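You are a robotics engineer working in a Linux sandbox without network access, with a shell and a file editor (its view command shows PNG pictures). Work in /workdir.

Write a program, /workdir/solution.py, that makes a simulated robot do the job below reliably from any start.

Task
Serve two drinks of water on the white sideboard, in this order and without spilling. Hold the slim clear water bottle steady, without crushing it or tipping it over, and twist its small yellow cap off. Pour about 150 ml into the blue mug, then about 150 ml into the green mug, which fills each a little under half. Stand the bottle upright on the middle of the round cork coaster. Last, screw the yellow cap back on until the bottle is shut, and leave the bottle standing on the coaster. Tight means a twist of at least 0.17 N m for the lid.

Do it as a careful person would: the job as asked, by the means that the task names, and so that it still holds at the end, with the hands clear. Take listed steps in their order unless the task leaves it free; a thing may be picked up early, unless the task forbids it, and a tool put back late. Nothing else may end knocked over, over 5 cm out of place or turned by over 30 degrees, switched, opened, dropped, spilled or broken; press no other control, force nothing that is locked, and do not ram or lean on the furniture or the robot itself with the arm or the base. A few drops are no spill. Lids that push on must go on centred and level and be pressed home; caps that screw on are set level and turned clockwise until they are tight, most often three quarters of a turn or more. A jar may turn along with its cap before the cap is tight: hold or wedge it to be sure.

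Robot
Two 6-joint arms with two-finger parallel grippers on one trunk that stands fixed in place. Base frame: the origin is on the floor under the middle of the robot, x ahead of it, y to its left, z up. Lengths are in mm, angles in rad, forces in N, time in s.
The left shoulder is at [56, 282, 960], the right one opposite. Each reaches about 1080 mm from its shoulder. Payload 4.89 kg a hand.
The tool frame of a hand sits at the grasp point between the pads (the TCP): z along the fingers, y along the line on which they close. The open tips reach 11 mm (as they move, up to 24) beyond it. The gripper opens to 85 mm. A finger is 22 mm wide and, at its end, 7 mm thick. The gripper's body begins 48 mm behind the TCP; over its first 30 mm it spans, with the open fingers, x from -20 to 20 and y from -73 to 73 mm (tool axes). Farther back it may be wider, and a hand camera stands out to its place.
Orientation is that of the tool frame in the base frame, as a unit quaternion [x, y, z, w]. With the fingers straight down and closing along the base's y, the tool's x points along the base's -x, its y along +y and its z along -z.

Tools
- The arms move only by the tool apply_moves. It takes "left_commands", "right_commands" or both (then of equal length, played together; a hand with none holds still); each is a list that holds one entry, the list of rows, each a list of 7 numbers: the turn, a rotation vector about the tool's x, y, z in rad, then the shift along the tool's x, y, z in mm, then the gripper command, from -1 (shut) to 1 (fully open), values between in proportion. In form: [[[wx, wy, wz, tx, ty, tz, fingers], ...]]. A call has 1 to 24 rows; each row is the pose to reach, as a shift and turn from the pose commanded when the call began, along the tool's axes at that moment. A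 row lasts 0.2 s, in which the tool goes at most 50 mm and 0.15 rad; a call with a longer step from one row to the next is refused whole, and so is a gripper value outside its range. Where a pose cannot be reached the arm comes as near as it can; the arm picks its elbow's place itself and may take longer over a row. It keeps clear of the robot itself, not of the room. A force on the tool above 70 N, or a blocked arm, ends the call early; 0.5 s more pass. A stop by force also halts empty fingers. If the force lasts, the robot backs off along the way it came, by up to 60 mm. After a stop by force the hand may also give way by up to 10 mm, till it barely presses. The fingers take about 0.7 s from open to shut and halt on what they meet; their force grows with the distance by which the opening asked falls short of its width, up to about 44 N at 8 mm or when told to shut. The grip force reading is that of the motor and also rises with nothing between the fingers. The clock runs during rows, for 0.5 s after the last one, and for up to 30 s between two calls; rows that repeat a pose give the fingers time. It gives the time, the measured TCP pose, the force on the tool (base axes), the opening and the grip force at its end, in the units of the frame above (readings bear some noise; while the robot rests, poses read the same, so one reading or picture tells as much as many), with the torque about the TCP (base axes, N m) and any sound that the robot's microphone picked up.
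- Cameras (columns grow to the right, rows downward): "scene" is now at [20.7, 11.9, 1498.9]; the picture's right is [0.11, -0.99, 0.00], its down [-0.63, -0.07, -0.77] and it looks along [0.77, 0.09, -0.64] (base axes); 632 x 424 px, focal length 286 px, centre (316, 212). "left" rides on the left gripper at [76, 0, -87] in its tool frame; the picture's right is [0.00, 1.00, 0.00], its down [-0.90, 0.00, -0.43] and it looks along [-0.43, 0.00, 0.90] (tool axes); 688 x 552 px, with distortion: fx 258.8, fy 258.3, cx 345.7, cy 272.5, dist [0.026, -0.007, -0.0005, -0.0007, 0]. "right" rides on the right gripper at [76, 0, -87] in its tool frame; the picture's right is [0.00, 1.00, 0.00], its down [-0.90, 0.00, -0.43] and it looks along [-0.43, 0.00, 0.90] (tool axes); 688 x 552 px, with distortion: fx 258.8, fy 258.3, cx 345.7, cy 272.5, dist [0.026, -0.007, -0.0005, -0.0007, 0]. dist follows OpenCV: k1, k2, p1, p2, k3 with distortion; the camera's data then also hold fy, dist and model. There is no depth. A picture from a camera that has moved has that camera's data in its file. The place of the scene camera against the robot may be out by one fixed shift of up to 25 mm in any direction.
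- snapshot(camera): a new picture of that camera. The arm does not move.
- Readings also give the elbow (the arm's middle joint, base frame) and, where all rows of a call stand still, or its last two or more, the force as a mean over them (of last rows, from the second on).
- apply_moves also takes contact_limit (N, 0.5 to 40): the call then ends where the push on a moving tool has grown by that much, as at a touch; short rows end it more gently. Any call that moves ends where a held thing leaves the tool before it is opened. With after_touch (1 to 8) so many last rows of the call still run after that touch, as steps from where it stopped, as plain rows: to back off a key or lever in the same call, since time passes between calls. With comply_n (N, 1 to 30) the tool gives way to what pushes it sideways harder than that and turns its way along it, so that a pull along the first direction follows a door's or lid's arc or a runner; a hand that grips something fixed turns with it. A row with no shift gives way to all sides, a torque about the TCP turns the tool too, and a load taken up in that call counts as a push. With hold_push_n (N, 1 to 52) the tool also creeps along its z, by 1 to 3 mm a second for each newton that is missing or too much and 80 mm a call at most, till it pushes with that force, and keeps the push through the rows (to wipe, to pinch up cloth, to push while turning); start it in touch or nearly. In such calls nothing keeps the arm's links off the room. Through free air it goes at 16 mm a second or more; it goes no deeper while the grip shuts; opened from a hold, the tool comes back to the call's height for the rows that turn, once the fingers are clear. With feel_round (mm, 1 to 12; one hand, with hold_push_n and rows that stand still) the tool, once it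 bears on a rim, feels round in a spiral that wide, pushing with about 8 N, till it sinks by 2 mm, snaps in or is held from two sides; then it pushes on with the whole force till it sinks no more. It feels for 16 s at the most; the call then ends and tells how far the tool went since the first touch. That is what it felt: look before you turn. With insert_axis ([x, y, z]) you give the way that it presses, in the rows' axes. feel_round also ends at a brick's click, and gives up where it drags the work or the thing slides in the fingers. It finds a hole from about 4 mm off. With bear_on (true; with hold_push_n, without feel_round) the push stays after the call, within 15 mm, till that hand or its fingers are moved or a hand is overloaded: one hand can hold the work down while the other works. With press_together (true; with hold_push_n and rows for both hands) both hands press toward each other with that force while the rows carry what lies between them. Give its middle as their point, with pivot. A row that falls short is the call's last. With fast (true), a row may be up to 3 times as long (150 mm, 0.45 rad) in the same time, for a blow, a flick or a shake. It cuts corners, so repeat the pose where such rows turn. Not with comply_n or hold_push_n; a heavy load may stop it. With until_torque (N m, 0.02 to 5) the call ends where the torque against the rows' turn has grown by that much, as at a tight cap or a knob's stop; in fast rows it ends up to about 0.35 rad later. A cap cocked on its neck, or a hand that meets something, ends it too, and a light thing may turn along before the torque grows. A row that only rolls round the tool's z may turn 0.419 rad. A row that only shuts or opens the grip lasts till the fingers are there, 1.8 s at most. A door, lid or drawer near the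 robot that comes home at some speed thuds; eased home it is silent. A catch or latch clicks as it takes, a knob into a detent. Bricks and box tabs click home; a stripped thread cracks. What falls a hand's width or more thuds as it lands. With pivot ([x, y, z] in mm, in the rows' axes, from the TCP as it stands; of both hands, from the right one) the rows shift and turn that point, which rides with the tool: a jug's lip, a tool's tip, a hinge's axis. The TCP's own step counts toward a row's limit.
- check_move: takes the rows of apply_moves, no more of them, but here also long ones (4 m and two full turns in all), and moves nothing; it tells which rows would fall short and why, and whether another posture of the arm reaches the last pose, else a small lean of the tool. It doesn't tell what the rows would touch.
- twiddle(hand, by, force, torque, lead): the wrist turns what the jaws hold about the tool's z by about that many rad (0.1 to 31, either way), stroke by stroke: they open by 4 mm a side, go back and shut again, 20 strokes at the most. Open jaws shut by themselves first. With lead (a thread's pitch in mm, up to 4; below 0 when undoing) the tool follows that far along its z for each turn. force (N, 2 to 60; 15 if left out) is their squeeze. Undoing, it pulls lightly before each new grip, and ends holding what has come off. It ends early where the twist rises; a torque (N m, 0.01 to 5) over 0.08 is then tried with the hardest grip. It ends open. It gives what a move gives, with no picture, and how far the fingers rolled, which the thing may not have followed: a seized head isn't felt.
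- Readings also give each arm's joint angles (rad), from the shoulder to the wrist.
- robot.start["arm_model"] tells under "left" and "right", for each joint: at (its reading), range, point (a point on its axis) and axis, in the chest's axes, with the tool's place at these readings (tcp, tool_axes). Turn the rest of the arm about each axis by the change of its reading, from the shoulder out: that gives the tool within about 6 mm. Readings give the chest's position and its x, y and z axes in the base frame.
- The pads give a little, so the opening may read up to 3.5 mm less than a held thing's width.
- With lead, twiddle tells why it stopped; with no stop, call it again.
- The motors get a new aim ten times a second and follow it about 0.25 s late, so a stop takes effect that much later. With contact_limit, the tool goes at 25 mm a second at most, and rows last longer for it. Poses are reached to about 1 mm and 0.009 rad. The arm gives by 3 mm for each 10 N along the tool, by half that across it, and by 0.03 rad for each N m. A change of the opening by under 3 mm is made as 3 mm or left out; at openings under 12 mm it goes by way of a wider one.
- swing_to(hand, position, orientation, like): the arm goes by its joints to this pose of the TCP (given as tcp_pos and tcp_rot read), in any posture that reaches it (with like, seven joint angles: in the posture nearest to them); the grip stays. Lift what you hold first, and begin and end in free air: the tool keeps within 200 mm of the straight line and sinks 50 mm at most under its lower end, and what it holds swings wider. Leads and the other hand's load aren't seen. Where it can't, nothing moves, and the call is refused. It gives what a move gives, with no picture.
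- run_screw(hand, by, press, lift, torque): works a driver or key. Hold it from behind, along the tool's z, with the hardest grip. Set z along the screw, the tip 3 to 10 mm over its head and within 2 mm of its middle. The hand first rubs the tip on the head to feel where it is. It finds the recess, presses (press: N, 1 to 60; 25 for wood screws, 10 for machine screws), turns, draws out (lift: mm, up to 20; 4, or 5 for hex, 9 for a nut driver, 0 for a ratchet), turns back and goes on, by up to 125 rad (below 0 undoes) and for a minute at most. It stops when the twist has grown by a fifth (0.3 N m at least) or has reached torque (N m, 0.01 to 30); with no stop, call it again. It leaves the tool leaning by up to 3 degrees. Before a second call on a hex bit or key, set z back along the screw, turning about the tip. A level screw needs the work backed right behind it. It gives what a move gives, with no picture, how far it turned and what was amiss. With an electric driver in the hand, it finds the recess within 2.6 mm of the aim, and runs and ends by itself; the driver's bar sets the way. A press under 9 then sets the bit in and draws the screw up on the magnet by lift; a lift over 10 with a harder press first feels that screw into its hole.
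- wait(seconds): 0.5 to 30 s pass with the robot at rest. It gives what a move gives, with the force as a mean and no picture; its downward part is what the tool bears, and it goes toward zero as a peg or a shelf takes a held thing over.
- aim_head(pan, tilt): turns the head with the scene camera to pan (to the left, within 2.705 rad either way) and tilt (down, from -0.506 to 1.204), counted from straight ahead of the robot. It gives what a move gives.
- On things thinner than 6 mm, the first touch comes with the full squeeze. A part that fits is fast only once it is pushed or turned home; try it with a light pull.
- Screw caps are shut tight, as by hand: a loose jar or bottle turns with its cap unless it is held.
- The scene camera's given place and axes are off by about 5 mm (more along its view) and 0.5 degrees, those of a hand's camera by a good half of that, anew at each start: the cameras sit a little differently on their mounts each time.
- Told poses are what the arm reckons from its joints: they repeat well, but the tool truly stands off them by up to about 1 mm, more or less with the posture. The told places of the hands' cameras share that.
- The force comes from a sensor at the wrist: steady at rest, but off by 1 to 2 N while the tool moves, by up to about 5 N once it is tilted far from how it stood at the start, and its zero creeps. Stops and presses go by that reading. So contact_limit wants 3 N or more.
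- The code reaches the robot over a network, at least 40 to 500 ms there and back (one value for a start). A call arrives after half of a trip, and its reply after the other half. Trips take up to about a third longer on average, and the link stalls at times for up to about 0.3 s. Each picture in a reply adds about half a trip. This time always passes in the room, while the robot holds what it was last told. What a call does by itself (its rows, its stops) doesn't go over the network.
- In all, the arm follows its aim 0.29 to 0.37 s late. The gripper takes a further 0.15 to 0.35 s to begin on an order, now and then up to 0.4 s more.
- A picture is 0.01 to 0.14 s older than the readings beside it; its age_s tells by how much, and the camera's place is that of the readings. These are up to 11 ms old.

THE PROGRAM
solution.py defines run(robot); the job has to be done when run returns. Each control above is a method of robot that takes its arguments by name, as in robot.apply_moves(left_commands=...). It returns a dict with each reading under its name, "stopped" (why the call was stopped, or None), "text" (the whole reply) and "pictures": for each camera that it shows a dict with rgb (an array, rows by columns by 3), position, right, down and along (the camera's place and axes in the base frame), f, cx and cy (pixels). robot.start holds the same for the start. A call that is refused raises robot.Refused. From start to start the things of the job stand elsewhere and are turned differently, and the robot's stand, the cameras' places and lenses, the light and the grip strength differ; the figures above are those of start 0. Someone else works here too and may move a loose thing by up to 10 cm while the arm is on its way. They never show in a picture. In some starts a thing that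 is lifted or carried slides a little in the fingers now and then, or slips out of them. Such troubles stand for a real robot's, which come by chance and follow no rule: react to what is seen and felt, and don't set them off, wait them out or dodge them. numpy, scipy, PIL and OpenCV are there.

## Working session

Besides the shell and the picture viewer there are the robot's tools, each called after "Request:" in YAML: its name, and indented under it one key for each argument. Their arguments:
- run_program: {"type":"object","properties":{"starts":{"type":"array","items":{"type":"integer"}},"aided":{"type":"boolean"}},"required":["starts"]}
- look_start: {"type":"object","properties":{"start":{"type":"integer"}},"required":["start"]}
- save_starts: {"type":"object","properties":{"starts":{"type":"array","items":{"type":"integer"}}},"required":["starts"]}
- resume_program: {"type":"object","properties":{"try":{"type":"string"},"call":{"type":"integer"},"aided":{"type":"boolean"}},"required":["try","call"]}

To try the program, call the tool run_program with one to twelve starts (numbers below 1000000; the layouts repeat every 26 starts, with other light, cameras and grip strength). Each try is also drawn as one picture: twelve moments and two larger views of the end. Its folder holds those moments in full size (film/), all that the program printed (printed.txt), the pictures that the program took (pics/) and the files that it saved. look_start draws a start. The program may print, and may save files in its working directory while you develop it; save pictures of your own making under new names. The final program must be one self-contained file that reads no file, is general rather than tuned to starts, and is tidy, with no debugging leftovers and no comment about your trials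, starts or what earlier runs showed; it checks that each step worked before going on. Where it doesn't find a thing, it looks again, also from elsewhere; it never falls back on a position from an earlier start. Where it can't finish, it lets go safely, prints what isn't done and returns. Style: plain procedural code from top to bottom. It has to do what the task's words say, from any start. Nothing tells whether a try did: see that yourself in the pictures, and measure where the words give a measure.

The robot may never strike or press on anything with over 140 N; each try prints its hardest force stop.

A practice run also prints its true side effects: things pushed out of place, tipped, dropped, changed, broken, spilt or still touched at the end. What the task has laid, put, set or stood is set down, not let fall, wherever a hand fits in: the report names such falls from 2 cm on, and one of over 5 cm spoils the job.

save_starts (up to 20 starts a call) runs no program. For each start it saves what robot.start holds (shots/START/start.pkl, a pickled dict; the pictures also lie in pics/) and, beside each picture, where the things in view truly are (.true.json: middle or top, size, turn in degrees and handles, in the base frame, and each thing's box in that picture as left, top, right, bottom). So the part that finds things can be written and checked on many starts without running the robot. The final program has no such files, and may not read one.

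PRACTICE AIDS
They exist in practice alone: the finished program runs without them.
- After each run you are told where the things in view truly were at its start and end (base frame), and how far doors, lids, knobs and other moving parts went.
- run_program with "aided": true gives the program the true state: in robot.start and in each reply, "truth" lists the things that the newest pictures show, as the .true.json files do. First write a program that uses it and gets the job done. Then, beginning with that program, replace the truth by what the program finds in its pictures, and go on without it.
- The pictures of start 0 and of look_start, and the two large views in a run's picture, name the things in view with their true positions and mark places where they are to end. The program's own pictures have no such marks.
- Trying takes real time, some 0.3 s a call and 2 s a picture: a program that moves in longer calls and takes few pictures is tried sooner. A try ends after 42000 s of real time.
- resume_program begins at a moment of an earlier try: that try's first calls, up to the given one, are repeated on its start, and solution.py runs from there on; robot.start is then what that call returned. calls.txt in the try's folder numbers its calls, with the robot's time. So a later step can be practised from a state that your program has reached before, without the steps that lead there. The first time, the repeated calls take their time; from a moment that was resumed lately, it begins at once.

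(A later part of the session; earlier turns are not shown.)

```bash
cd /workdir && cat src/d_plan.py src/e_move.py
```

```text
# ---------------------------------------------------------------- planning

def is_level(axes):
    return axes[..., 2, 2] > -0.5


def arm_posture(hand, positions, axes):
    """The joint angles for tool poses, and the reach to spare (below 0: out of reach)."""
    side, fingers = SIDE[hand], axes[..., 2]
    flip = np.where(is_level(axes), -1.0, 1.0)
    wrist = positions - HAND_LENGTH * fingers - SHOULDER[hand]
    radius = np.linalg.norm(wrist[..., :2], axis=-1)
    yaw = bearing(wrist) + side * np.arcsin(np.minimum(ARM_OFFSET / radius, 1))
    across = heading(yaw + np.pi / 2)
    link = np.cross(fingers, across)
    sine = np.linalg.norm(link, axis=-1)
    link = link * (flip / sine)[..., None]
    end = wrist - WRIST_LINK * link
    out, up = (end * heading(yaw)).sum(-1), end[..., 2]
    stretch = np.hypot(out, up)
    cosine = (stretch ** 2 - UPPER_ARM ** 2 - FOREARM ** 2) / (2 * UPPER_ARM * FOREARM)
    elbow = np.arccos(np.clip(cosine, -1, 1))
    lift = np.arctan2(out, up) - np.arctan2(np.sin(elbow), UPPER_ARM / FOREARM + np.cos(elbow))
    pitch = lift + elbow + np.arctan2(link[..., 2], (link * heading(yaw)).sum(-1))
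    bend = flip * np.arccos(-side * (fingers * across).sum(-1))
    roll = -side * np.arctan2((link * axes[..., 1]).sum(-1), -(link * axes[..., 0]).sum(-1))
    spare = np.min([UPPER_ARM + FOREARM - stretch, radius - 250, 300 * (sine - 0.4)], axis=0)
    return np.stack([-side * yaw, lift, 0 * lift, elbow, pitch, bend, roll], -1), spare


def on_board(job, points):
    return (points - job["corner"]) @ job["board axes"]


def board_places(job, ahead, across):
    return job["corner"] + grid(ahead, across, [0]) @ job["board axes"].T


def whole_board(job):
    return board_places(job, np.arange(0, BOARD_DEPTH, 3), np.arange(-1000, 0, 3))


def tea_corner(job):
    """Boxes round the white tea things, which begin only beyond the things of the job."""
    things = on_board(job, np.array(list(job["places"].values())))
    boxes = []
    for x, y, deep, wide, rounding, height in TEA_CORNER:
        beside = things[things[:, 0] > x - deep - 55, 1]
        boxes.append([x, min([y, *(beside - wide - 55)]), deep, wide, rounding, height])
    return boxes


def gaps(job, positions, axes, balls):
    """For each pose, ball and obstacle: how far the ball's middle is beside it and above it."""
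    boxes = [BOARD, WALL, *job["clutter"]]
    for name, foot in job["places"].items():
        for shift, radius, height in BULK.get(name, []):
            x, y, _ = on_board(job, foot + shift * job["handles"].get(name, 0))
            boxes.append([x, y, 0, 0, radius, height])
    boxes = np.array(boxes)
    middles = on_board(job, positions[..., None, :] + balls[:, :3] @ np.swapaxes(axes, -1, -2))
    outside = np.maximum(abs(middles[..., None, :2] - boxes[:, :2]) - boxes[:, 2:4], 0)
    beside = np.hypot(outside[..., 0], outside[..., 1]) - boxes[:, 4]
    return np.maximum(beside, 0), middles[..., 2:] - boxes[:, 5]


def room_at(job, hand, positions, axes, balls):
    """For each pose, the least of the reach to spare and the gaps to things on the sideboard."""
    beside, above = gaps(job, positions, axes, balls)
    gap = np.hypot(beside, np.maximum(above, 0))[..., 1:] - balls[:, 3:]
    return np.minimum(gap.min((-1, -2)), arm_posture(hand, positions, axes)[1])


def lift_needed(job, positions, axes, balls, margin):
    """For each pose, how far it has to rise to clear everything by a margin."""
    beside, above = gaps(job, positions, axes, balls)
    overlap = (balls[:, 3:] + margin) ** 2 - beside ** 2
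    return np.where(overlap > 0, np.sqrt(abs(overlap)) - above, -np.inf).max((-1, -2))


def laden_balls(foot):
    """The balls of a hand and of the bottle that it holds with its foot at this place."""
    return np.vstack([HAND_BALLS, BOTTLE_BALLS + [*foot, 0]])


def plan_side_grip(job, hand, foot):
    """The yaw at which a level hand best gets to and from a standing bottle, and its room."""
    turns = np.linspace(-1, 1, 41)
    yaws = bearing(foot - SHOULDER[hand]) + turns
    backs = np.linspace(0, STANDOFF, 3)[:, None, None] * heading(yaws)
    room = room_at(job, hand, foot + UP * GRIP_HEIGHT - backs, level_hand(yaws), HAND_BALLS).min(0)
    best = (np.minimum(room, 30) - 8 * abs(turns)).argmax()
    return yaws[best], room[best]


def cap_yaw(foot):
    return bearing(foot - SHOULDER["right"])


def cap_grip(foot, yaw, lean):
    """The pose in which the finger tips hold a cap whose lower edge is at this foot."""
    axes = down_hand(yaw, lean)
    return foot + UP * (2.5 + 11 * np.sin(lean)) - 22 * axes[..., 2], axes


def perch(foot, yaw, lean):
    """The pose from which a hand's camera sees a place past whatever the hand holds."""
    positions, axes = cap_grip(foot, yaw, lean)
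    return positions - axes @ [15, 0, 55], axes


def room_over_cap(job, foot, lean=0.0, half_stroke=np.pi):
    yaws = cap_yaw(foot) + np.linspace(-half_stroke, half_stroke, 9)
    return min(room_at(job, "right", *poses, HAND_BALLS).min()
               for poses in (cap_grip(foot + UP * 10, yaws, lean), perch(foot, yaws, lean)))


def plan_twist(job, foot):
    """The least lean, and half a stroke, with which the right hand can turn a cap there."""
    for lean, half_stroke in ((0.0, 1.5), (0.2, 0.8), (0.3, 0.7), (0.4, 0.6), (0.52, 0.5)):
        if room_over_cap(job, foot, lean, half_stroke) > 10:
            return lean, half_stroke
    raise RuntimeError("the right hand can't reach the top of the bottle")


def free_spot(job, near, room_for):
    """A bare spot on the front of the sideboard, near a point, that leaves the hands room."""
    spots = board_places(job, np.arange(60, 241, 30), np.arange(-750, -59, 30))
    bare = gaps(job, spots, np.eye(3), np.zeros((1, 4)))[0][..., 1:].min((-1, -2)) - 35
    room = np.minimum(bare, [room_for(spot) for spot in spots])
    best = (np.minimum(room, 30) - 0.02 * np.linalg.norm(spots - near, axis=1)).argmax()
    need(room[best] > 3, "there is no free spot on the sideboard")
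    return spots[best]


def plan_route(job, goal, goal_axes):
    """Poses that carry the upright bottle to a pose, low and round things or else over them."""
    hand = job["holder"]
    start, start_axes = tool_pose(job, hand)
    balls = laden_balls(job["hold"])
    ends, end_axes = np.array([start, goal]), np.array([start_axes, goal_axes])
    wanted = min(room_at(job, hand, ends + UP * 10, end_axes, balls).min(), 20)
    turns = wrap(bearing(end_axes[..., 2]) - bearing(ends - SHOULDER[hand]))
    vias = board_places(job, np.arange(40, 341, 60), np.arange(-760, -39, 60))
    vias = np.vstack([ends.mean(0), vias])
    flat = np.concatenate([np.linspace(start, vias, 16)[:-1], np.linspace(vias, goal, 16)])
    flat[..., 2] = job["corner"][2] - job["hold"][0]
    gone = np.linalg.norm(np.diff(flat, axis=0, prepend=flat[:1]), axis=2).cumsum(0) + 1e-6
    axes = level_hand(bearing(flat - SHOULDER[hand]) + np.interp(gone / gone[-1], [0, 1], turns))
    routes = []
    for height in (28, 75, 125, 170):
        path = flat + UP * height
        room = room_at(job, hand, path, axes, balls).min(0)
        cost = gone[-1] + 3 * height + 100 * np.maximum(wanted - room, 0)
        best = cost.argmin()
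        routes.append((cost[best], room[best], list(zip(path[:, best], axes[:, best]))))
    _, room, poses = min(routes, key=lambda route: route[0])
    need(room > 1, "there is no clear way for the bottle")
    return poses + [(goal, goal_axes)]


def water_left(tilt, head):
    """What the tilted bottle holds when the water stands so high above the low point of its lip."""
    along = np.arange(0.5, LIP_HEIGHT)
    radius = np.interp(along, *BOTTLE_INSIDE)
    shore = LIP_RADIUS + ((along - LIP_HEIGHT) * np.cos(tilt) - head) / np.sin(tilt)
    angle = 2 * np.arccos(np.clip(shore / radius, -1, 1))
    return (radius ** 2 * (angle - np.sin(angle))).sum() / 2000


def tilt_for(water, rate):
    """The tilt at which a bottle with this much water runs at a rate (ml/s), as over a weir."""
    tilts = np.linspace(1.9, 0.5, 141)
    return np.interp(water, [water_left(tilt, np.sqrt(rate / 0.318)) for tilt in tilts], tilts)


def pour_poses(job, name, yaw, way, tilts, margin=9.0):
    """Poses that tilt the bottle sideways to a mug, its lip as low as can be, and their heights."""
    steps = np.linspace(0, 1.8, 46)
    upright = level_hand(yaw)
    lip = job["hold"] + [LIP_HEIGHT, way * LIP_RADIUS, 0]

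    def at_rim(angles):
        axes = upright @ rotation(np.outer(way * angles, [0, 0, 1]))
        back = np.outer(np.interp(angles, [0, 0.8], [80, 12]), way * upright[:, 1])
        return job["places"][name] + UP * MUG_HEIGHT - back - axes @ lip, axes

    lifts = lift_needed(job, *at_rim(steps), laden_balls(job["hold"]), margin)
    lifts = np.interp(tilts, steps, np.maximum.accumulate(lifts[::-1])[::-1])
    positions, axes = at_rim(np.asarray(tilts))
    return positions + np.outer(lifts, UP), axes, lifts


def plan_pour(job, name):
    """The yaw of the hand and the way of its roll that give the water the shortest fall."""
    hand = job["holder"]
    tilts = [0, 0.4, 0.8, tilt_for(job["water"], 0), tilt_for(job["water"] - DRINK, POUR_RATE)]
    plans = []
    for turn, way in grid(np.linspace(-1, 1, 41), [-1, 1]):
        yaw = bearing(job["places"][name] - SHOULDER[hand]) + turn
        positions, axes, lifts = pour_poses(job, name, yaw, way, tilts)
        roomy_lifts = pour_poses(job, name, yaw, way, tilts, 22.0)[2]
        spare = arm_posture(hand, positions, axes)[1].min()
        if spare > 4 and lifts[-1] < 90:
            cost = lifts[3:].sum() + 0.1 * (lifts + roomy_lifts).sum() + 10 * abs(turn)
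            plans.append((cost - 0.5 * min(spare, 30), yaw, way))
    return min(plans)[1:] if plans else None


# ---------------------------------------------------------------- moving

def need(condition, trouble):
    if not condition:
        raise RuntimeError(trouble)


def reading(job, hand, name):
    return np.array(job["now"][f"{hand}_{name}"])


def tool_pose(job, hand):
    axes = Rotation.from_quat(reading(job, hand, "tcp_rot")).as_matrix()
    return reading(job, hand, "tcp_pos"), axes


def is_holding(job, hand):
    return reading(job, hand, "finger_gap") > job["opening"][hand] + 1.2


def steps_to(position, axes, goal, goal_axes):
    """The fewest rows that lead from one pose to another."""
    turn = turn_between(axes, goal_axes)
    count = int(max(np.linalg.norm(goal - position) / 49, np.linalg.norm(turn) / 0.145)) + 1
    return [(position + (goal - position) * part, axes @ rotation(turn * part))
            for part in np.arange(1, count + 1) / count]


def play(job, hand, poses, **options):
    """Move through poses, one to a row. Gives the reason if the move was stopped.

    A stop for a lost load doesn't count while the fingers show that they still hold it.
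    """
    poses = list(poses)
    for _ in range(40):
        position, axes = tool_pose(job, hand)
        poses = steps_to(position, axes, *poses[0]) + poses[1:]
        rows = [[*turn_between(axes, a), *(p - position) @ axes, job["opening"][hand] / 42.5 - 1]
                for p, a in poses[:24]]
        options[f"{hand}_commands"] = [np.round(rows, 6).tolist()]
        job["now"] = job["robot"].apply_moves(**options)
        stopped = job["now"]["stopped"]
        alarm = re.search(r"row (\d+) \((\w+) hand\): the held thing left", stopped or "")
        if stopped and not (alarm and (is_holding(job, alarm[2]) or job["opening"][alarm[2]] > 60)):
            return stopped
        poses = poses[max(int(alarm[1]) - 1, 1) if alarm else 24:]
        if not poses:
            return None
    return stopped


def travel(job, hand, poses, pace=1.0):
    """Move smoothly through poses, and make sure that the hand arrives."""
    positions, axes = (np.array(part) for part in zip(tool_pose(job, hand), *poses))
    turns = Rotation.from_matrix(axes)
    rows = np.maximum(np.linalg.norm(np.diff(positions, axis=0), axis=1) / 45,
                      (turns[:-1].inv() * turns[1:]).magnitude() / 0.14) / pace
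    marks = np.r_[0, np.cumsum(rows + 1e-6)]
    calls = int(marks[-1] // 21) + 1
    speeds = np.tile(np.convolve(np.ones(int(marks[-1] / calls) + 1), [1, 1, 1]), calls)
    times = np.minimum(np.cumsum(speeds) / speeds.sum(), 1) * marks[-1]
    path = np.column_stack([np.interp(times, marks, column) for column in positions.T])
    stopped = play(job, hand, zip(path, Slerp(marks, turns)(times).as_matrix()))
    need(not stopped, stopped)
    need(np.linalg.norm(tool_pose(job, hand)[0] - path[-1]) < 8, f"the {hand} hand fell short")


def settle(job, hand, position, axes):
    """Go to a nearby pose as exactly as the arm can."""
    for _ in range(4):
        travel(job, hand, [(position, axes)], 0.4)
        if np.linalg.norm(tool_pose(job, hand)[0] - position) < 0.7:
            break


def aloft(job, position):
    return np.r_[position[:2], max(position[2], job["corner"][2] + SAFE_HEIGHT)]


def within_reach(hand, position, axes):
    """The pose, drawn in toward the shoulder until the arm can take it."""
    inward = -heading(bearing(position - SHOULDER[hand]))
    places = position + np.outer(np.arange(0, 150, 5), inward)
    return places[(arm_posture(hand, places, axes)[1] > 10).argmax()], axes


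def hop(job, hand, position, axes):
    """Go to a pose by way of the free air above everything on the sideboard."""
    here, here_axes = tool_pose(job, hand)
    travel(job, hand, [within_reach(hand, aloft(job, here), here_axes),
                       within_reach(hand, aloft(job, position), axes), (position, axes)])


def is_idle(job, hand):
    position, axes = tool_pose(job, hand)
    return not is_level(axes) and position[2] > job["corner"][2] + SAFE_HEIGHT + 10


def rest(job, hand, level=False, clear_of=()):
    """Take an empty hand aloft, its fingers level or down, well to the side of the other's work."""
    side = SIDE[hand]
    work = [tool_pose(job, OTHER[hand])[0], *clear_of]
    out = max(270, *(side * place[1] + HANDS_APART for place in work))
    place = np.array([580, side * out, job["corner"][2] + SAFE_HEIGHT + 50])
    poses = {False: (place, down_hand(-side * out / 900, 0.45)),
             True: (place + [60, 60 * side, 0], level_hand(-0.2 * side))}
    position, axes = tool_pose(job, hand)
    was_level = bool(is_level(axes))
    if np.linalg.norm(poses[was_level][0] - position) > 30:
        hop(job, hand, *poses[was_level])
    if was_level != level:
        position, axes = poses[level]
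        job["now"] = job["robot"].swing_to(
            hand=hand, position=position.tolist(),
            orientation=Rotation.from_matrix(axes).as_quat().tolist(),
            like=arm_posture(hand, position, axes)[0].tolist())


def make_way(job, hand, places):
    """Take the other hand out of the way of a hand that is about to go to some places."""
    if is_idle(job, OTHER[hand]):
        rest(job, OTHER[hand], clear_of=places)


def set_fingers(job, hand, opening):
    job["opening"][hand] = opening
    play(job, hand, [tool_pose(job, hand)] * 3)


def lower_to_touch(job, hand, depth, force):
    position, axes = tool_pose(job, hand)
    poses = [(position - UP * down, axes) for down in np.linspace(0, depth, 25)[1:]]
    need(play(job, hand, poses, contact_limit=force), f"the {hand} hand felt nothing under its load")


def load_on(job, hand):
    """What a hand bears, as a mean over small moves, each of which unsettles the sensor anew."""
    position, axes = tool_pose(job, hand)
    loads = []
    for _ in range(6):
        play(job, hand, [(position + 2 * UP, axes)] + [(position, axes)] * 2)
        job["now"] = job["robot"].wait(seconds=0.5)
        loads.append(-reading(job, hand, "mean force")[2])
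    return np.mean(loads)
```

```bash
cd /workdir && cat src/f_look.py src/g_bottle.py src/h_pour.py
```

```text
# ---------------------------------------------------------------- looking round

def look(job, hand):
    view = as_view(job["robot"].snapshot(camera=hand)["pictures"][hand])
    if job["mounts"][hand] is None and job["opening"][hand] == 85:
        job["mounts"][hand] = fit_mount(view, *tool_pose(job, hand))
    return view if job["mounts"][hand] is None else shifted(view, job["mounts"][hand])


def survey(job):
    """Find the sideboard and all that stands on it, from as many lookouts as it takes."""
    anywhere = grid(np.arange(450, 1200, 8), np.arange(-750, 750, 8), np.arange(740, 920, 10))
    views = []
    for (x, y, z), yaw, lean in LOOKOUTS:
        for hand, side in SIDE.items():
            travel(job, hand, [([x, side * y, z], down_hand(side * yaw, lean))])
        views += [look(job, hand) for hand in SIDE]
        if len(views) < 4:
            continue
        feet = [find(views, name, anywhere, True) for name in (*MUGS, "coaster")]
        if any(foot is None for foot in feet):
            continue
        job["corner"], job["board axes"] = find_sideboard(views, np.median(feet, axis=0)[2] - 1)
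        places = {name: find(views, name, whole_board(job))
                  for name in (*MUGS, "coaster", "shut bottle")}
        if all(foot is not None for foot in places.values()):
            job["places"] = places
            job["handles"] = {name: find_handle(views, name, places[name]) for name in MUGS}
            job["clutter"] = find_clutter(views, job["corner"], job["board axes"]) + tea_corner(job)
            return
    raise RuntimeError("the bottle, a mug or the coaster is not to be seen")


def track(job, views, name):
    """Find a thing again, where it was or else farther off. Tells whether it was seen."""
    old = job["places"][name]
    wide = whole_board(job) if name == "cap" else around(old, 120, 2.5)
    for feet, least in ((around(old, 6, 1.5), 0.35), (wide, 1.1)):
        foot = find_rim(views, name, feet, least) if name == "open bottle" else find(views, name, feet)
        if foot is not None:
            job["places"][name] = foot
            if name in MUGS and flat_distance(foot, old) > 12:
                job["handles"][name] = find_handle(views, name, foot)
            return True
    return False


def look_again(job, wanted=None):
    """Bring all places up to date, and tell whether any has changed.

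    If the wanted thing isn't in view, the idle hands look for it from elsewhere.
    """
    names = {*MUGS, "coaster", wanted} - {None}
    before = dict(job["places"])
    views = [look(job, hand) for hand in SIDE]
    job["seen"] = {name for name in names if track(job, views, name)}
    for hand, (ahead, out) in itertools.product(("right", "left"), ((150, 0), (220, 150))):
        if wanted in names - job["seen"] and is_idle(job, hand):
            position = tool_pose(job, hand)[0] + [ahead, SIDE[hand] * out, 0]
            yaw = np.clip(bearing(before[wanted] - position), -1.2, 1.2)
            travel(job, hand, [within_reach(hand, position, down_hand(yaw, 0.3))])
            if track(job, [look(job, hand), views[hand == "left"]], wanted):
                job["seen"].add(wanted)
            rest(job, hand)
    return any(flat_distance(job["places"][name], before[name]) > 12 for name in names)


def measure_hold(job):
    """Find the bottle's foot in the frame of the hand that holds it. Gives the view as well."""
    position, axes = tool_pose(job, job["holder"])
    view = look(job, job["holder"])
    righted = level_hand(0.0) @ axes.T
    squash = np.ones(3)
    if job["bottle"] == "open bottle":
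        squash[1] = (reading(job, job["holder"], "finger_gap") + 1.2) / BOTTLE_WIDTH
    upright = dict(view, position=righted @ (view["position"] - position) / squash,
                   axes=squash[:, None] * righted @ view["axes"])
    feet = around(-UP * GRIP_HEIGHT, 24, 2, np.arange(-40, 20, 1.5))
    foot = find([upright], job["bottle"], feet, True)
    need(foot is not None, "the bottle has slipped in the fingers")
    job["hold"] = foot @ level_hand(0.0)
    return view


# ---------------------------------------------------------------- the bottle

def reach_round_bottle(job, hand):
    """Bring a hand's open fingers round the standing bottle, from the side."""
    name = job["bottle"]
    make_way(job, hand, [job["places"][name]])
    rest(job, hand, level=True)
    for _ in range(4):
        foot = job["places"][name]
        yaw, room = plan_side_grip(job, hand, foot)
        need(room > 1, "there is no room for the hand beside the bottle")
        standoff, axes = foot + UP * GRIP_HEIGHT - STANDOFF * heading(yaw), level_hand(yaw)
        hop(job, hand, standoff + UP * 140, axes)
        if not look_again(job, name):
            travel(job, hand, [(standoff, axes)], 0.7)
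            if centre_on_bottle(job, hand):
                return
    raise RuntimeError("the bottle isn't where the hand comes for it")


def centre_on_bottle(job, hand):
    """Put the grasp point on the axis of the bottle just ahead. Tells whether it was seen there."""
    name = job["bottle"]
    axes = level_hand(bearing(tool_pose(job, hand)[1][:, 2]))
    for _ in range(2):
        feet = around(job["places"][name], 14, 1.5, np.arange(-6, 7))
        foot = find([look(job, hand)], name, feet, True)
        if foot is None:
            return False
        job["places"][name] = foot
        position, goal = tool_pose(job, hand)[0], foot + UP * GRIP_HEIGHT
        in_line = goal + axes[:, 2] * ((position - goal) @ axes[:, 2])
        travel(job, hand, [(in_line, axes), (goal, axes)], 0.3)
    return True


def grip_bottle(job, hand):
    """Close the fingers step by step, till they hold the soft bottle without crushing it."""
    for opening in (66, 57, 54):
        set_fingers(job, hand, opening)
        if opening < 60 and reading(job, hand, "grip_force") > 8:
            break
    need(reading(job, hand, "finger_gap") > opening + 0.8, "the fingers missed the bottle")
    job["holder"] = hand
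    measure_hold(job)


def take_bottle(job, hand):
    """Grip the bottle. The first time, lift it a little and weigh the water in it."""
    reach_round_bottle(job, hand)
    empty = load_on(job, hand) if job["water"] is None else None
    grip_bottle(job, hand)
    if empty is not None:
        rise = job["places"][job["bottle"]][2] - job["corner"][2]
        job["corner"] = job["corner"] + UP * rise
        for name in (*MUGS, "coaster"):
            job["places"][name] = job["places"][name] + UP * rise
        position, axes = tool_pose(job, hand)
        job["lifted"] = True
        travel(job, hand, [(position + UP * 14, axes)], 0.1)
        water = (load_on(job, hand) - empty) / 9.81e-3 - BOTTLE_GRAMS
        measure_hold(job)
        need(slide(job) < 10, "the bottle slid down while it was weighed")
        job["water"] = water


def slide(job):
    """How far the bottle was last seen to have slid or swung in the fingers."""
    return max(abs(job["hold"][0] + GRIP_HEIGHT), abs(job["hold"][2]) / 2)


def carry(job, goal, axes):
    route = plan_route(job, goal, axes)
    make_way(job, job["holder"], [position for position, _ in route])
    job["lifted"] = True
    travel(job, job["holder"], route, 0.6)


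def carry_over(job, foot):
    """Carry the bottle to a place and hold it just above."""
    axes = level_hand(plan_side_grip(job, job["holder"], foot)[0])
    carry(job, foot + UP * 20 - axes @ job["hold"], axes)


def stand_nearby(job, room_for):
    """Stand the bottle on a near spot that leaves enough room, and keep hold of it."""
    hand = job["holder"]
    spot = free_spot(job, tool_pose(job, hand)[0],
                     lambda foot: min(plan_side_grip(job, hand, foot)[1], room_for(foot)))
    carry_over(job, spot)
    set_bottle_down(job, spot)


def set_bottle_down(job, foot):
    """Lower the bottle on to a place just below it, and keep hold of it."""
    hand = job["holder"]
    axes = level_hand(bearing(tool_pose(job, hand)[1][:, 2]))
    measure_hold(job)
    settle(job, hand, foot + UP * 6 - axes @ job["hold"], axes)
    lower_to_touch(job, hand, 18, 5)
    position, axes = tool_pose(job, hand)
    job["places"][job["bottle"]], job["lifted"] = position + axes @ job["hold"], False


def grip_afresh(job):
    """Let the standing bottle settle upright, and hold it again."""
    hand, job["holder"] = job["holder"], None
    set_fingers(job, hand, 70)
    set_fingers(job, hand, 85)
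    need(centre_on_bottle(job, hand), "the bottle doesn't stand where it was put")
    grip_bottle(job, hand)


def release_bottle(job, hand):
    """Open the fingers and draw the hand back and up."""
    job["holder"] = None
    set_fingers(job, hand, 85)
    position, axes = tool_pose(job, hand)
    ahead = (job["places"][job["bottle"]] - position) @ axes[:, 2]
    travel(job, hand, [(position - np.clip(STANDOFF - ahead, 0, STANDOFF) * axes[:, 2], axes)], 0.4)
    rest(job, hand)


def hold_firmly(job):
    """See to it that a hand holds the bottle as it should, and grip it anew if it has slid."""
    if job["holder"] is None:
        take_bottle(job, nearer_hand(job))
    measure_hold(job)
    if slide(job) > 4:
        stand_nearby(job, lambda foot: np.inf)
        grip_afresh(job)


def hand_over(job):
    """Pass the bottle to the other hand by standing it where both can reach it."""
    hand = job["holder"]
    stand_nearby(job, lambda foot: plan_side_grip(job, OTHER[hand], foot)[1])
    release_bottle(job, hand)
    take_bottle(job, OTHER[hand])


def stand_on_coaster(job):
    for _ in range(6):
        hold_firmly(job)
        look_again(job, "coaster")
        if plan_side_grip(job, job["holder"], job["places"]["coaster"])[1] < 5:
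            hand_over(job)
        carry_over(job, job["places"]["coaster"] + UP * COASTER_HEIGHT)
        if look_again(job, "coaster"):
            continue
        need("coaster" in job["seen"], "the coaster is not to be seen")
        set_bottle_down(job, job["places"]["coaster"] + UP * COASTER_HEIGHT)
        grip_afresh(job)
        if off_coaster(job) < 5:
            return
    raise RuntimeError("the bottle doesn't come to stand on the middle of the coaster")


def nearer_hand(job):
    return max(SIDE, key=lambda hand: min(plan_side_grip(job, hand, job["places"][job["bottle"]])[1], 5))


def off_coaster(job):
    return np.linalg.norm((job["places"][job["bottle"]] - job["places"]["coaster"])[:2])


# ---------------------------------------------------------------- pouring

def tilt_bottle(job, name, plan, start, end):
    positions, axes, _ = pour_poses(job, name, *plan, np.linspace(start, end, 20))
    travel(job, job["holder"], zip(positions, axes), 0.6)


def right_bottle(job):
    """Bring a tilted bottle upright, raising it clear of what is under it."""
    hand = job["holder"]
    position, axes = tool_pose(job, hand)
    upright = level_hand(bearing(axes[:, 2]))
    turns = axes @ rotation(np.outer(np.linspace(0, 1, 12), turn_between(axes, upright)))
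    lifts = lift_needed(job, position + np.zeros((12, 3)), turns, laden_balls(job["hold"]), 10)
    if axes[2, 0] < 0.99:
        travel(job, hand, zip(position + np.outer(np.maximum.accumulate(lifts.clip(0)), UP), turns))


def aim_at_mug(job, name):
    """Bring the half tilted bottle's lip over a mug. Gives the plan of the pour."""
    look_again(job, name)
    for _ in range(5):
        hold_firmly(job)
        plan = plan_pour(job, name)
        if plan is None:
            hand_over(job)
            continue
        positions, axes, _ = pour_poses(job, name, *plan, np.linspace(0, AIM_TILT, 20))
        carry(job, positions[0], axes[0])
        if look_again(job):
            continue
        travel(job, job["holder"], zip(positions, axes), 0.6)
        foot = find_rim([measure_hold(job)], name, around(job["places"][name], 14, 0.5))
        if foot is not None and slide(job) < 9:
            job["places"][name] = foot
            return plan
        travel(job, job["holder"], zip(positions[::-1], axes[::-1]), 0.6)
        look_again(job, name)
    raise RuntimeError(f"the bottle can't be brought over the {name}")


def tip_out(job, name, plan, amount):
    """Pour an amount in one even stream, by tilting on as fast as the bottle empties."""
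    rows = int(np.clip(amount / POUR_RATE / 0.2, 4, 20))
    left = job["water"] - amount
    brink = tilt_for(job["water"] + 25, 0)
    running = tilt_for(np.linspace(job["water"], left, rows), amount / (0.2 * rows))
    tilts = np.r_[running[0], running[0], running, running[-1] - 0.13, running[-1] - 0.26]
    tilts = np.minimum(tilts, brink + 0.11 * np.arange(1, len(tilts) + 1))
    tilt_bottle(job, name, plan, AIM_TILT, brink)
    stopped = play(job, job["holder"], zip(*pour_poses(job, name, *plan, tilts)[:2]))
    job["water"] = left
    job["served"][name] += amount
    need(not stopped, f"the pour was stopped: {stopped}")
    tilt_bottle(job, name, plan, tilts[-1], AIM_TILT)


def gauge_mug(job, name, plan):
    hand = job["holder"]
    position, axes = tool_pose(job, hand)
    look(job, hand)


def pour(job, name):
    plan = aim_at_mug(job, name)
    if job["served"][name] < DRINK - 15:
        tip_out(job, name, plan, DRINK - job["served"][name])
        gauge_mug(job, name, plan)
    tilt_bottle(job, name, plan, AIM_TILT, 0)
```

```bash
cd /workdir && cat src/i_cap.py src/j_main.py; cat dev/build.sh; ls dev; cat dev/o_dry.py dev/o_log.py
```

```text
# ---------------------------------------------------------------- the cap

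def views_from_above(job, place, lean, half_turn):
    """Two close views of a place, from either side, with the right hand's camera."""
    yaws = cap_yaw(place) + np.linspace(-half_turn, half_turn, 13)
    poses = list(zip(*perch(place, yaws, lean)))
    make_way(job, "right", [place])
    job["opening"]["right"] = 50
    hop(job, "right", *poses[0])
    views = [look(job, "right")]
    travel(job, "right", poses)
    return views + [look(job, "right")]


def sight_neck(job, lean, half_turn):
    """Find the axis of the standing bottle exactly, by its ring or its cap. Gives its foot."""
    foot = job["places"][job["bottle"]]
    views = views_from_above(job, foot + UP * CAP_SEAT, lean, half_turn)
    if job["bottle"] == "open bottle":
        foot = find_rim(views, "open bottle", around(foot, 14, 0.5), 0.5)
    else:
        foot = find(views, "shut bottle", around(foot, 12, 1, np.arange(-4, 5)), True)
    need(foot is not None, "the top of the bottle is not to be seen")
    return foot


def now_call_bottle(job, name):
    job["places"][name] = job["places"].pop(job["bottle"])
    job["bottle"] = name


def holds_cap(job):
    return job["opening"]["right"] < 30 and 27 < reading(job, "right", "finger_gap") < 35


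def grip_cap(job, foot, yaw, lean, opening=26):
    settle(job, "right", *cap_grip(foot, yaw, lean))
    set_fingers(job, "right", 36)
    set_fingers(job, "right", opening)
    need(holds_cap(job), "the fingers missed the cap")


def let_go_of_cap(job):
    """Open the right hand's fingers and draw it up."""
    set_fingers(job, "right", 50)
    position, axes = tool_pose(job, "right")
    travel(job, "right", [(position + UP * 25, axes)], 0.3)


def lift_cap_off(job):
    position, axes = tool_pose(job, "right")
    poses = [(position + UP * rise, axes) for rise in range(5, 26, 5)]
    need(not play(job, "right", poses, contact_limit=8), "the cap still hangs on its thread")
    now_call_bottle(job, "open bottle")
    job["places"]["cap"] = np.r_[position[:2], job["corner"][2]]


def put_cap_down(job):
    """Set the cap down, open side down, where the hand gets at it now and at the end."""
    coaster = job["places"]["coaster"]
    position, axes = tool_pose(job, "left")
    wrist = coaster - HAND_LENGTH * heading(plan_side_grip(job, "left", coaster)[0])
    taken = np.vstack([np.linspace(position, position - HAND_LENGTH * axes[:, 2], 6),
                       np.linspace(coaster, wrist, 6), job["places"]["open bottle"]])
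    posts = [[x, y, 0, 0, 50, 270] for x, y, _ in on_board(job, taken)]
    mugs = {name: job["places"][name] for name in MUGS}
    crowded = dict(job, clutter=job["clutter"] + posts, places=mugs)
    lean = plan_twist(job, coaster + UP * (COASTER_HEIGHT + CAP_SEAT))[0]
    spot = free_spot(crowded, coaster - [0, 150, 0], lambda foot: min(
        room_over_cap(crowded, foot, 0.0, 0.0), room_over_cap(crowded, foot, lean, 0.5)))
    job["places"]["cap"] = spot
    hop(job, "right", *cap_grip(spot + UP * 16, cap_yaw(spot), 0.0))
    need(holds_cap(job), "the cap has slipped from the fingers")
    lower_to_touch(job, "right", 26, 3)
    let_go_of_cap(job)
    job["opening"]["right"] = 85
    rest(job, "right")


def open_bottle(job):
    """Hold the bottle with the left hand, where the right one can twist its cap off."""
    if job["bottle"] == "open bottle":
        return
    take_bottle(job, "left")
    stand_nearby(job, lambda foot: room_over_cap(job, foot + UP * CAP_SEAT))
    grip_afresh(job)
    foot = sight_neck(job, 0.0, 1.5)
    travel(job, "right", [cap_grip(foot + UP * (CAP_SEAT + 30), cap_yaw(foot), 0.0)])
    grip_cap(job, foot + UP * CAP_SEAT, cap_yaw(foot), 0.0)
    job["now"] = job["robot"].twiddle(hand="right", by=-12, force=25, lead=-3)
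    need("come off" in (job["now"]["stopped"] or ""), "the cap didn't come off")
    lift_cap_off(job)
    put_cap_down(job)


def cap_in_fingers(job, foot):
    """Where the held cap, expected at this foot, is seen in the frame of the right hand."""
    position, axes = tool_pose(job, "right")
    seen = find([look(job, "right")], "cap", around(foot, 6, 1))
    need(holds_cap(job) and seen is not None, "the cap doesn't sit straight in the fingers")
    return (seen - position) @ axes


def pick_cap_up(job, lean):
    """Grip the cap where it lies. Gives its place in the frame of the hand."""
    need("cap" in job["seen"], "the cap is not to be seen")
    views = views_from_above(job, job["places"]["cap"], lean, 0.5)
    foot = find(views, "cap", around(job["places"]["cap"], 12, 1, np.arange(-4, 5)), True)
    need(foot is not None, "the cap isn't where the hand comes for it")
    travel(job, "right", [cap_grip(foot + UP * 30, cap_yaw(foot), lean)])
    grip_cap(job, foot, cap_yaw(foot), lean)
    return cap_in_fingers(job, foot)


def press_down(job, poses, force, **options):
    axis = -UP @ tool_pose(job, "right")[1]
    return play(job, "right", poses, hold_push_n=force, insert_axis=axis.tolist(), **options)


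def set_cap_on(job, foot, yaw, lean):
    """Fetch the cap and press it lightly over the neck. Gives the place of its lower edge."""
    hold = pick_cap_up(job, lean)
    edge = foot + UP * (LIP_HEIGHT + 4)
    above, axes = cap_grip(edge, yaw, lean)
    hop(job, "right", *perch(foot + UP * CAP_SEAT, yaw, lean))
    slid = cap_in_fingers(job, edge + tool_pose(job, "right")[0] - above) - hold
    need(np.linalg.norm(slid) < 1.8, "the cap has slid in the fingers")
    travel(job, "right", [(above + UP * 12, axes), (above, axes)], 0.6)
    settle(job, "right", above, axes)
    lower_to_touch(job, "right", 18, 3)
    for options in ({}, {"feel_round": 3}):
        press_down(job, [tool_pose(job, "right")] * 8, 7, **options)
        sunk = (above - tool_pose(job, "right")[0])[2]
        if sunk > 9.5:
            now_call_bottle(job, "shut bottle")
            del job["places"]["cap"]
            job["turned"] = 0.0
            return edge - UP * (sunk - 1)
    raise RuntimeError("the cap doesn't go over the neck")


def turned_poses(job, pivot, angle, step=0.13):
    """Poses that take the right hand by an angle round an upright axis."""
    position, axes = tool_pose(job, "right")
    turns = rotation(np.outer(np.linspace(0, angle, int(abs(angle) / step) + 2)[1:], UP))
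    return [(pivot + turn @ (position - pivot), turn @ axes) for turn in turns]


def twist(job, pivot, angle, step, push):
    """Turn the held cap clockwise while pressing it down. Tells how far, and if it came up hard."""
    axes = tool_pose(job, "right")[1]
    wound_up = np.clip(-reading(job, "right", "torque")[2], 0, TIGHT - 0.03)
    stopped = press_down(job, turned_poses(job, pivot, -angle, step), push,
                         until_torque=TIGHT - wound_up)
    need(not stopped or "torque" in stopped, stopped)
    angle = np.linalg.norm(turn_between(axes, tool_pose(job, "right")[1]))
    job["turned"] += angle
    return angle, bool(stopped)


def screw_cap_down(job, seat, yaw, lean, stroke):
    """Turn the held cap stroke by stroke, until it comes up hard in a slow twist as well.

    A bottle that the other hand can't reach is kept from turning by pressing it on the coaster.
    """
    push, opening = (4, 26) if job["holder"] else (28, 22)
    set_fingers(job, "right", opening)
    for _ in range(int(4 * np.pi / stroke)):
        angle, hard = twist(job, seat, stroke, 0.13, push)
        if hard and job["turned"] < 2.5:
            travel(job, "right", turned_poses(job, seat, angle + 0.2))
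            lift_cap_off(job)
            raise RuntimeError("the cap sat askew on the neck")
        if hard and twist(job, seat, 0.2, 0.01, push)[1]:
            return
        position, axes = tool_pose(job, "right")
        travel(job, "right", [(position + UP * 0.1 * push, axes)])
        set_fingers(job, "right", 42)
        travel(job, "right", turned_poses(job, seat, angle))
        grip_cap(job, seat - UP * min(0.5 * job["turned"], 2), yaw, lean, opening)
    raise RuntimeError("the cap doesn't go tight")


def close_bottle(job):
    if job["holder"] == "right":
        release_bottle(job, "right")
    if job["holder"] is None and nearer_hand(job) == "left":
        take_bottle(job, "left")
    if job["bottle"] == "open bottle":
        look_again(job, "cap")
    lean, half_stroke = plan_twist(job, job["places"][job["bottle"]] + UP * CAP_SEAT)
    foot = sight_neck(job, lean, half_stroke)
    seat, yaw = foot + UP * CAP_SEAT, cap_yaw(foot) + half_stroke
    if job["bottle"] == "open bottle":
        seat = set_cap_on(job, foot, yaw, lean)
    else:
        travel(job, "right", [cap_grip(seat + UP * 30, yaw, lean)])
        grip_cap(job, seat, yaw, lean)
    screw_cap_down(job, seat, yaw, lean, 2 * half_stroke)


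# ---------------------------------------------------------------- the job

def free_cap_hand(job):
    if is_level(tool_pose(job, "right")[1]):
        return
    if holds_cap(job) and job["bottle"] == "open bottle":
        put_cap_down(job)
    elif job["opening"]["right"] < 50:
        let_go_of_cap(job)
    job["opening"]["right"] = 85
    rest(job, "right")


def free_bottle_hand(job):
    if job["lifted"]:
        right_bottle(job)
        stand_nearby(job, lambda foot: np.inf)
    for hand in SIDE:
        if is_level(tool_pose(job, hand)[1]):
            release_bottle(job, hand)


def leave_bottle(job):
    """Take the hands clear, and see that the shut bottle stands on the middle of the coaster."""
    for _ in range(2):
        free_cap_hand(job)
        free_bottle_hand(job)
        look_again(job, "shut bottle")
        need("shut bottle" in job["seen"], "the shut bottle is not to be seen")
        if off_coaster(job) < 12:
            return
        stand_on_coaster(job)
    raise RuntimeError("the bottle isn't on the middle of the coaster")


def attempt(job, step, *arguments):
    """Run a step, and tell whether it worked."""
    try:
        step(job, *arguments)
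    except (RuntimeError, job["robot"].Refused) as trouble:
        print(f"Trouble: {trouble}")
        return False
    return True


def new_job(robot):
    return {"robot": robot, "now": robot.start, "opening": dict.fromkeys(SIDE, 85),
            "mounts": dict.fromkeys(SIDE), "places": {}, "bottle": "shut bottle", "holder": None,
            "lifted": False, "water": None, "served": dict.fromkeys(MUGS, 0.0)}


def run(robot):
    job = new_job(robot)
    steps = [("find the things", survey), ("open the bottle", open_bottle),
             ("fill the blue mug", pour, "blue mug"), ("fill the green mug", pour, "green mug"),
             ("stand the bottle on the coaster", stand_on_coaster),
             ("screw the cap on", close_bottle), ("leave the bottle on the coaster", leave_bottle)]
    failures = 0
    while steps and failures < 4:
        if attempt(job, *steps[0][1:]):
            steps, failures = steps[1:], 0
            continue
        failures += 1
        if job["places"]:
            attempt(job, free_cap_hand)
            attempt(job, free_bottle_hand)
    if steps:
        print("Not done:", ", ".join(step[0] for step in steps))
cd /workdir; cat src/*.py > solution.py; for o in "$@"; do cat dev/o_$o.py >> solution.py; done; python3 -c "import ast;ast.parse(open('solution.py').read())"; wc -l solution.py
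base.py
build.sh
cache.py
cal.py
cam.py
close.pkl
col.py
data.py
e1.py
e2.py
e3.py
e4.py
e5.py
e6.py
fingers.pkl
fingers.py
hold.py
hull.py
l
lg.py
mont.py
mounts
moved.py
o_dry.py
o_log.py
o_res.py
prof.py
resume.py
rims.pkl
rv.py
slips.py
sub.py
t2.py
top.py
tp.py
tune.py
tv.py
tw.sh
worlds.pkl
x1.py
x10.py
x11.py
x12.py
x2.py
x3.py
x4.py
x5.py
x6.py
x7.py
x8.py
x9.py


def tip_out(job, name, plan, amount):
    tilt_bottle(job, name, plan, AIM_TILT, AIM_TILT + 0.15)
    job["water"] -= amount
    job["served"][name] += amount
    tilt_bottle(job, name, plan, AIM_TILT + 0.15, AIM_TILT)


# ======== development overlay: log
import json as _json, sys as _sys, traceback as _tb, time as _time
_LOG = []
_JOB = {}
def _where(skip=2):
    f = _sys._getframe(skip); out = []
    while f and f.f_code.co_name != "run":
        out.append(f.f_code.co_name); f = f.f_back
    return [n for n in out[::-1] if n[0] not in "<_" and n != "attempt"]
def _plain(o):
    return np.round(o, 4).tolist() if isinstance(o, (np.ndarray, np.generic)) else str(o)
def _log(**kw):
    _LOG.append(_json.dumps(kw, default=_plain))
class _Robot:
    def __init__(self, robot):
        self.r, self.start, self.Refused, self.n = robot, robot.start, robot.Refused, 0
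    def __getattr__(self, name):
        def _f(**kw):
            self.n += 1
            r = getattr(self.r, name)(**kw)
            args = {k: (v[0] if "tip_out" in _where() else [len(v[0]), v[0][-1]]) if k.endswith("commands") else v for k, v in kw.items()}
            _log(n=self.n, call=name, where=_where(), args=args, r={k: v for k, v in r.items() if k not in ("pictures",)},
                 job={k: v for k, v in _JOB.get("j", {}).items() if k not in ("robot", "now")})
            return r
        return _f
def _spy(name):
    inner = globals()[name]
    def _g(*a, **k):
        out = inner(*a, **k)
        _log(fn=name, where=_where(), name=[x for x in a if isinstance(x, str)], out=out)
        return out
    globals()[name] = _g
for _n in ("find", "load_on", "plan_pour", "plan_twist", "free_spot", "water_in_bottle", "water_in_mug"):
    if _n in globals(): _spy(_n)
_new_job, _run = new_job, run
def new_job(robot):
    _JOB["j"] = _new_job(robot); return _JOB["j"]
def run(robot):
    try:
        _run(_Robot(robot))
    except Exception as e:
        print("FAIL", repr(e)[:300], [f.name for f in _tb.extract_tb(e.__traceback__)][2:])
    open("log.jsonl", "w").write("\n".join(_LOG))
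_attempt = attempt
def attempt(job, step, *a):
    def _s(job, *a):
        try: step(job, *a)
        except Exception as e:
            print("at", job["robot"].n, [f.name for f in _tb.extract_tb(e.__traceback__)][1:-1][-3:], end=" "); raise
    return _attempt(job, _s, *a)
```

```bash
cd /workdir; cat dev/rv.py dev/resume.py dev/tp.py dev/sub.py dev/l dev/lg.py; ls runs | tail -20
```

```text
import glob,pickle,time,json,sys,os
sys.path.insert(0,'/workdir/dev')
from lg import load,line
import cam
from PIL import Image
exec(''.join(open(f).read() for f in sorted(glob.glob('/workdir/src/*.py'))))
np.set_printoptions(precision=1,suppress=True,linewidth=200)
def snaps(run):
    S=[e for e in load(run) if e.get('call')=='snapshot']
    fs=[f for f in sorted(glob.glob(f'/workdir/runs/{run}/pics/*.png')) if not os.path.basename(f).startswith('000')]
    last=None; L=load(run)
    for e in L:
        if 'call' in e and e['call']!='snapshot': last=e['r']
        elif 'call' in e: e['now']=last
    S=[e for e in L if e.get('call')=='snapshot']
    fs=fs[-len(S):]
    M=L[[i for i,e in enumerate(L) if 'job' in e][-1]]['job']['mounts']
    for e,f in zip(S,fs): e['file']=f; e['hand']=e['args']['camera']; e['mount']=M[e['hand']]
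    return S
def view_of(e,raw=False):
    v=as_view(cam.load(e['file']))
    return v if raw or e['mount'] is None else shifted(v,np.array(e['mount']))
def pose_of(e): return tool_pose(e,e['hand'])
def upright_of(e):
    v=view_of(e); p,A=pose_of(e); R=level_hand(0.)@A.T
    return dict(v,position=R@(v['position']-p),axes=R@v['axes'])
def job_of(run,n=None):
    L=[e for e in load(run) if 'job' in e and (n is None or e['n']<=n)]
    job=dict(L[-1]['job']); job['now']=[e for e in L if e['call']!='snapshot'][-1]['r']
    for k in ("corner", "board axes", "hold"):
        if k in job: job[k] = np.array(job[k])
    for k in ("places", "handles", "mounts"):
        job[k] = {a: None if b is None else np.array(b) for a, b in job[k].items()}
    return job
# usage: resume.py RUN N 'code' [overlays]: builds solution.py that takes the job as it was at call N+1 of RUN and runs code
import sys,os,subprocess; sys.path.insert(0,'/workdir/dev')
from lg import load
run,n,code=sys.argv[1],int(sys.argv[2]),sys.argv[3]
L=[e for e in load(run) if 'job' in e]; j=([e for e in L if e['n']==n+1] or L[-1:])[0]['job']
open('/workdir/dev/o_res.py','w').write(f'''

def run(robot):
    job = new_job(robot)
    job.update({j!r})
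    for k in ("corner", "board axes", "hold"):
        if k in job: job[k] = np.array(job[k])
    for k in ("places", "handles", "mounts"):
        job[k] = {{a: None if b is None else np.array(b) for a, b in job[k].items()}}
    robot.n = {n}
'''+''.join('    '+l+'\n' for l in code.split('\\n')))
subprocess.run(['sh','/workdir/dev/build.sh',*(sys.argv[4:] or ['dry']),'res','log'])
import glob,pickle,time,copy
exec(''.join(open(f).read() for f in sorted(glob.glob('src/*.py'))))
np.set_printoptions(precision=0,suppress=True,linewidth=200)
W=pickle.load(open('dev/worlds.pkl','rb'))
POSE=[None]
def tool_pose(job,hand): return POSE[0]
def route(job,p,a):
    r=plan_route(job,p,a); P,A=(np.array(x) for x in zip(*r)); POSE[0]=(p,a)
    return '[h%d r%d]'%(P[3,2]-job['corner'][2]-112+.5,room_at(job,job['holder'],P,A,laden_balls(job['hold'])).min())
for s,w in W.items():
    t0=time.time()
    job={'corner':w['corner'],'board axes':w['axes'],'places':dict(w['things']),'handles':w['handles'],'clutter':w['clutter'],'holder':'left','hold':np.array([-112.,0,0]),'water':440}
    b=job['places']['shut bottle']; y,r=plan_side_grip(job,'left',b); o=f'{s} grip {y:.2f} r{r:.0f}'
    try:
        POSE[0]=(b+UP*126,level_hand(y))
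        rf=lambda foot: min(plan_side_grip(job, "left", foot)[1], room_over_cap(job, foot + UP * (CAP_SEAT + 30)))
        sp=free_spot(job,b,rf); y,r=plan_side_grip(job,'left',sp)
        o+=f' spot {on_board(job,sp)[:2]} r{rf(sp):.0f}'+route(job,sp+UP*132,level_hand(y))
        co=job['places']['coaster']; yc,rc=plan_side_grip(job,'left',co)
        LH=np.vstack([np.linspace(sp,sp-242*heading(y),6),np.linspace(co,co-242*heading(yc)*(rc>5),6)])
        rf=lambda foot: min(room_over_cap(job, foot, 0., 0.5),room_over_cap(job, foot, .5, 0.5),flat_distance(LH,foot).min()-140)
        c=free_spot(job,SHOULDER['right'],rf); job['places']['cap']=c; o+=f' cap {on_board(job,c)[:2]} d{flat_distance(LH,c).min():.0f}'
        for n in MUGS:
            pl=plan_pour(job,n)
            P,A,L=pour_poses(job,n,*pl,[0,tilt_for(job['water'],0),tilt_for(job['water'],36),tilt_for(job['water']-150,36)])
            o+=f' | {pl[0]:.2f} {pl[1]:+.0f} {L} s{arm_posture("left",P,A)[1].min():.0f}'+route(job,P[0],A[0]); job['water']-=150
        c=job['places']['coaster']+UP*6; y,r=plan_side_grip(job,'left',c); o+=f' | co r{r:.0f}'
        o+=route(job,c+UP*132,level_hand(y)) if r>5 else ' right r%d'%plan_side_grip(job,'right',c)[1]
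        o+=str(plan_twist(job,c+UP*CAP_SEAT))
    except Exception as e: o+=repr(e)
    print(o,'t%.0f'%(time.time()-t0))
print([(v,np.degrees([tilt_for(v,0),tilt_for(v,36)])) for v in (500,470,440,400,350,290,140,50)], water_left(np.radians(87.2),2.5))
def sub(f,a,b):
    f='/workdir/src/'+[x for x in __import__('os').listdir('/workdir/src') if x.startswith(f+'_')][0] if len(f)==1 else f
    s=open(f).read(); assert s.count(a)==1,(f,s.count(a),a); open(f,'w').write(s.replace(a,b))
python3 /workdir/dev/lg.py "$@" | sed 's/; the commanded pose[^[]*//; s/stopped in row/STOP/; s/(right hand): the//; s/(left hand): the//; s/ by the amount asked//; s/on the tool changed by as much as was asked//' | cut -c1-210 | head -60
import json,sys,glob,numpy as np
def load(run):
    return [json.loads(l) for l in open(f'/workdir/runs/{run}/log.jsonl')]
def line(e):
    if 'fn' in e: return f"    {e['fn']} {e['name']} {np.round(e['out'],1).tolist() if e['out'] is not None else None}"
    r=e['r']; a=e['args']; h=a.get('hand') or a.get('camera') or ('right' if 'right_commands' in a else 'left')
    o=f"{e['n']} {'/'.join(w for w in e['where'][-4:] if w not in('play','travel','look'))} {h[0]}"
    if e['call']=='snapshot': return o+' snap'
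    return o+f" t{r['t']} {r[h+'_tcp_pos']} F{r[h+'_wrist_force']} Tz{r[h+'_torque'][2]} g{r[h+'_finger_gap']}/{r[h+'_grip_force']} {r['stopped'] or ''} {r.get('heard','')}".replace(', ',',')
if __name__=='__main__':
    L=load(sys.argv[1]); a=int(sys.argv[2]); b=int(sys.argv[3]) if len(sys.argv)>3 else 9999; n=0
    if a<0: a+=max(e.get('n',0) for e in L)+1
    for e in L:
        n=e.get('n',n)
        if a<=n<=b:
            o=line(e)
            if 'T' in sys.argv and e.get('r',{}).get('truth'): o+=' '+str([(x['centre'],x['yaw'],x['tilt']) for x in e['r']['truth'] if x.get('size',[0,0,0])[0] in(64,32)]).replace('.0','').replace(', ',',')
            print(o)
016_start69
016_start75
016_start77
017_start101
017_start103
017_start109
017_start111
017_start112
017_start113
017_start79
017_start90
018_start79
019_start103
019_start109
019_start111
019_start113
019_start58
019_start69
019_start79
019_start90
```

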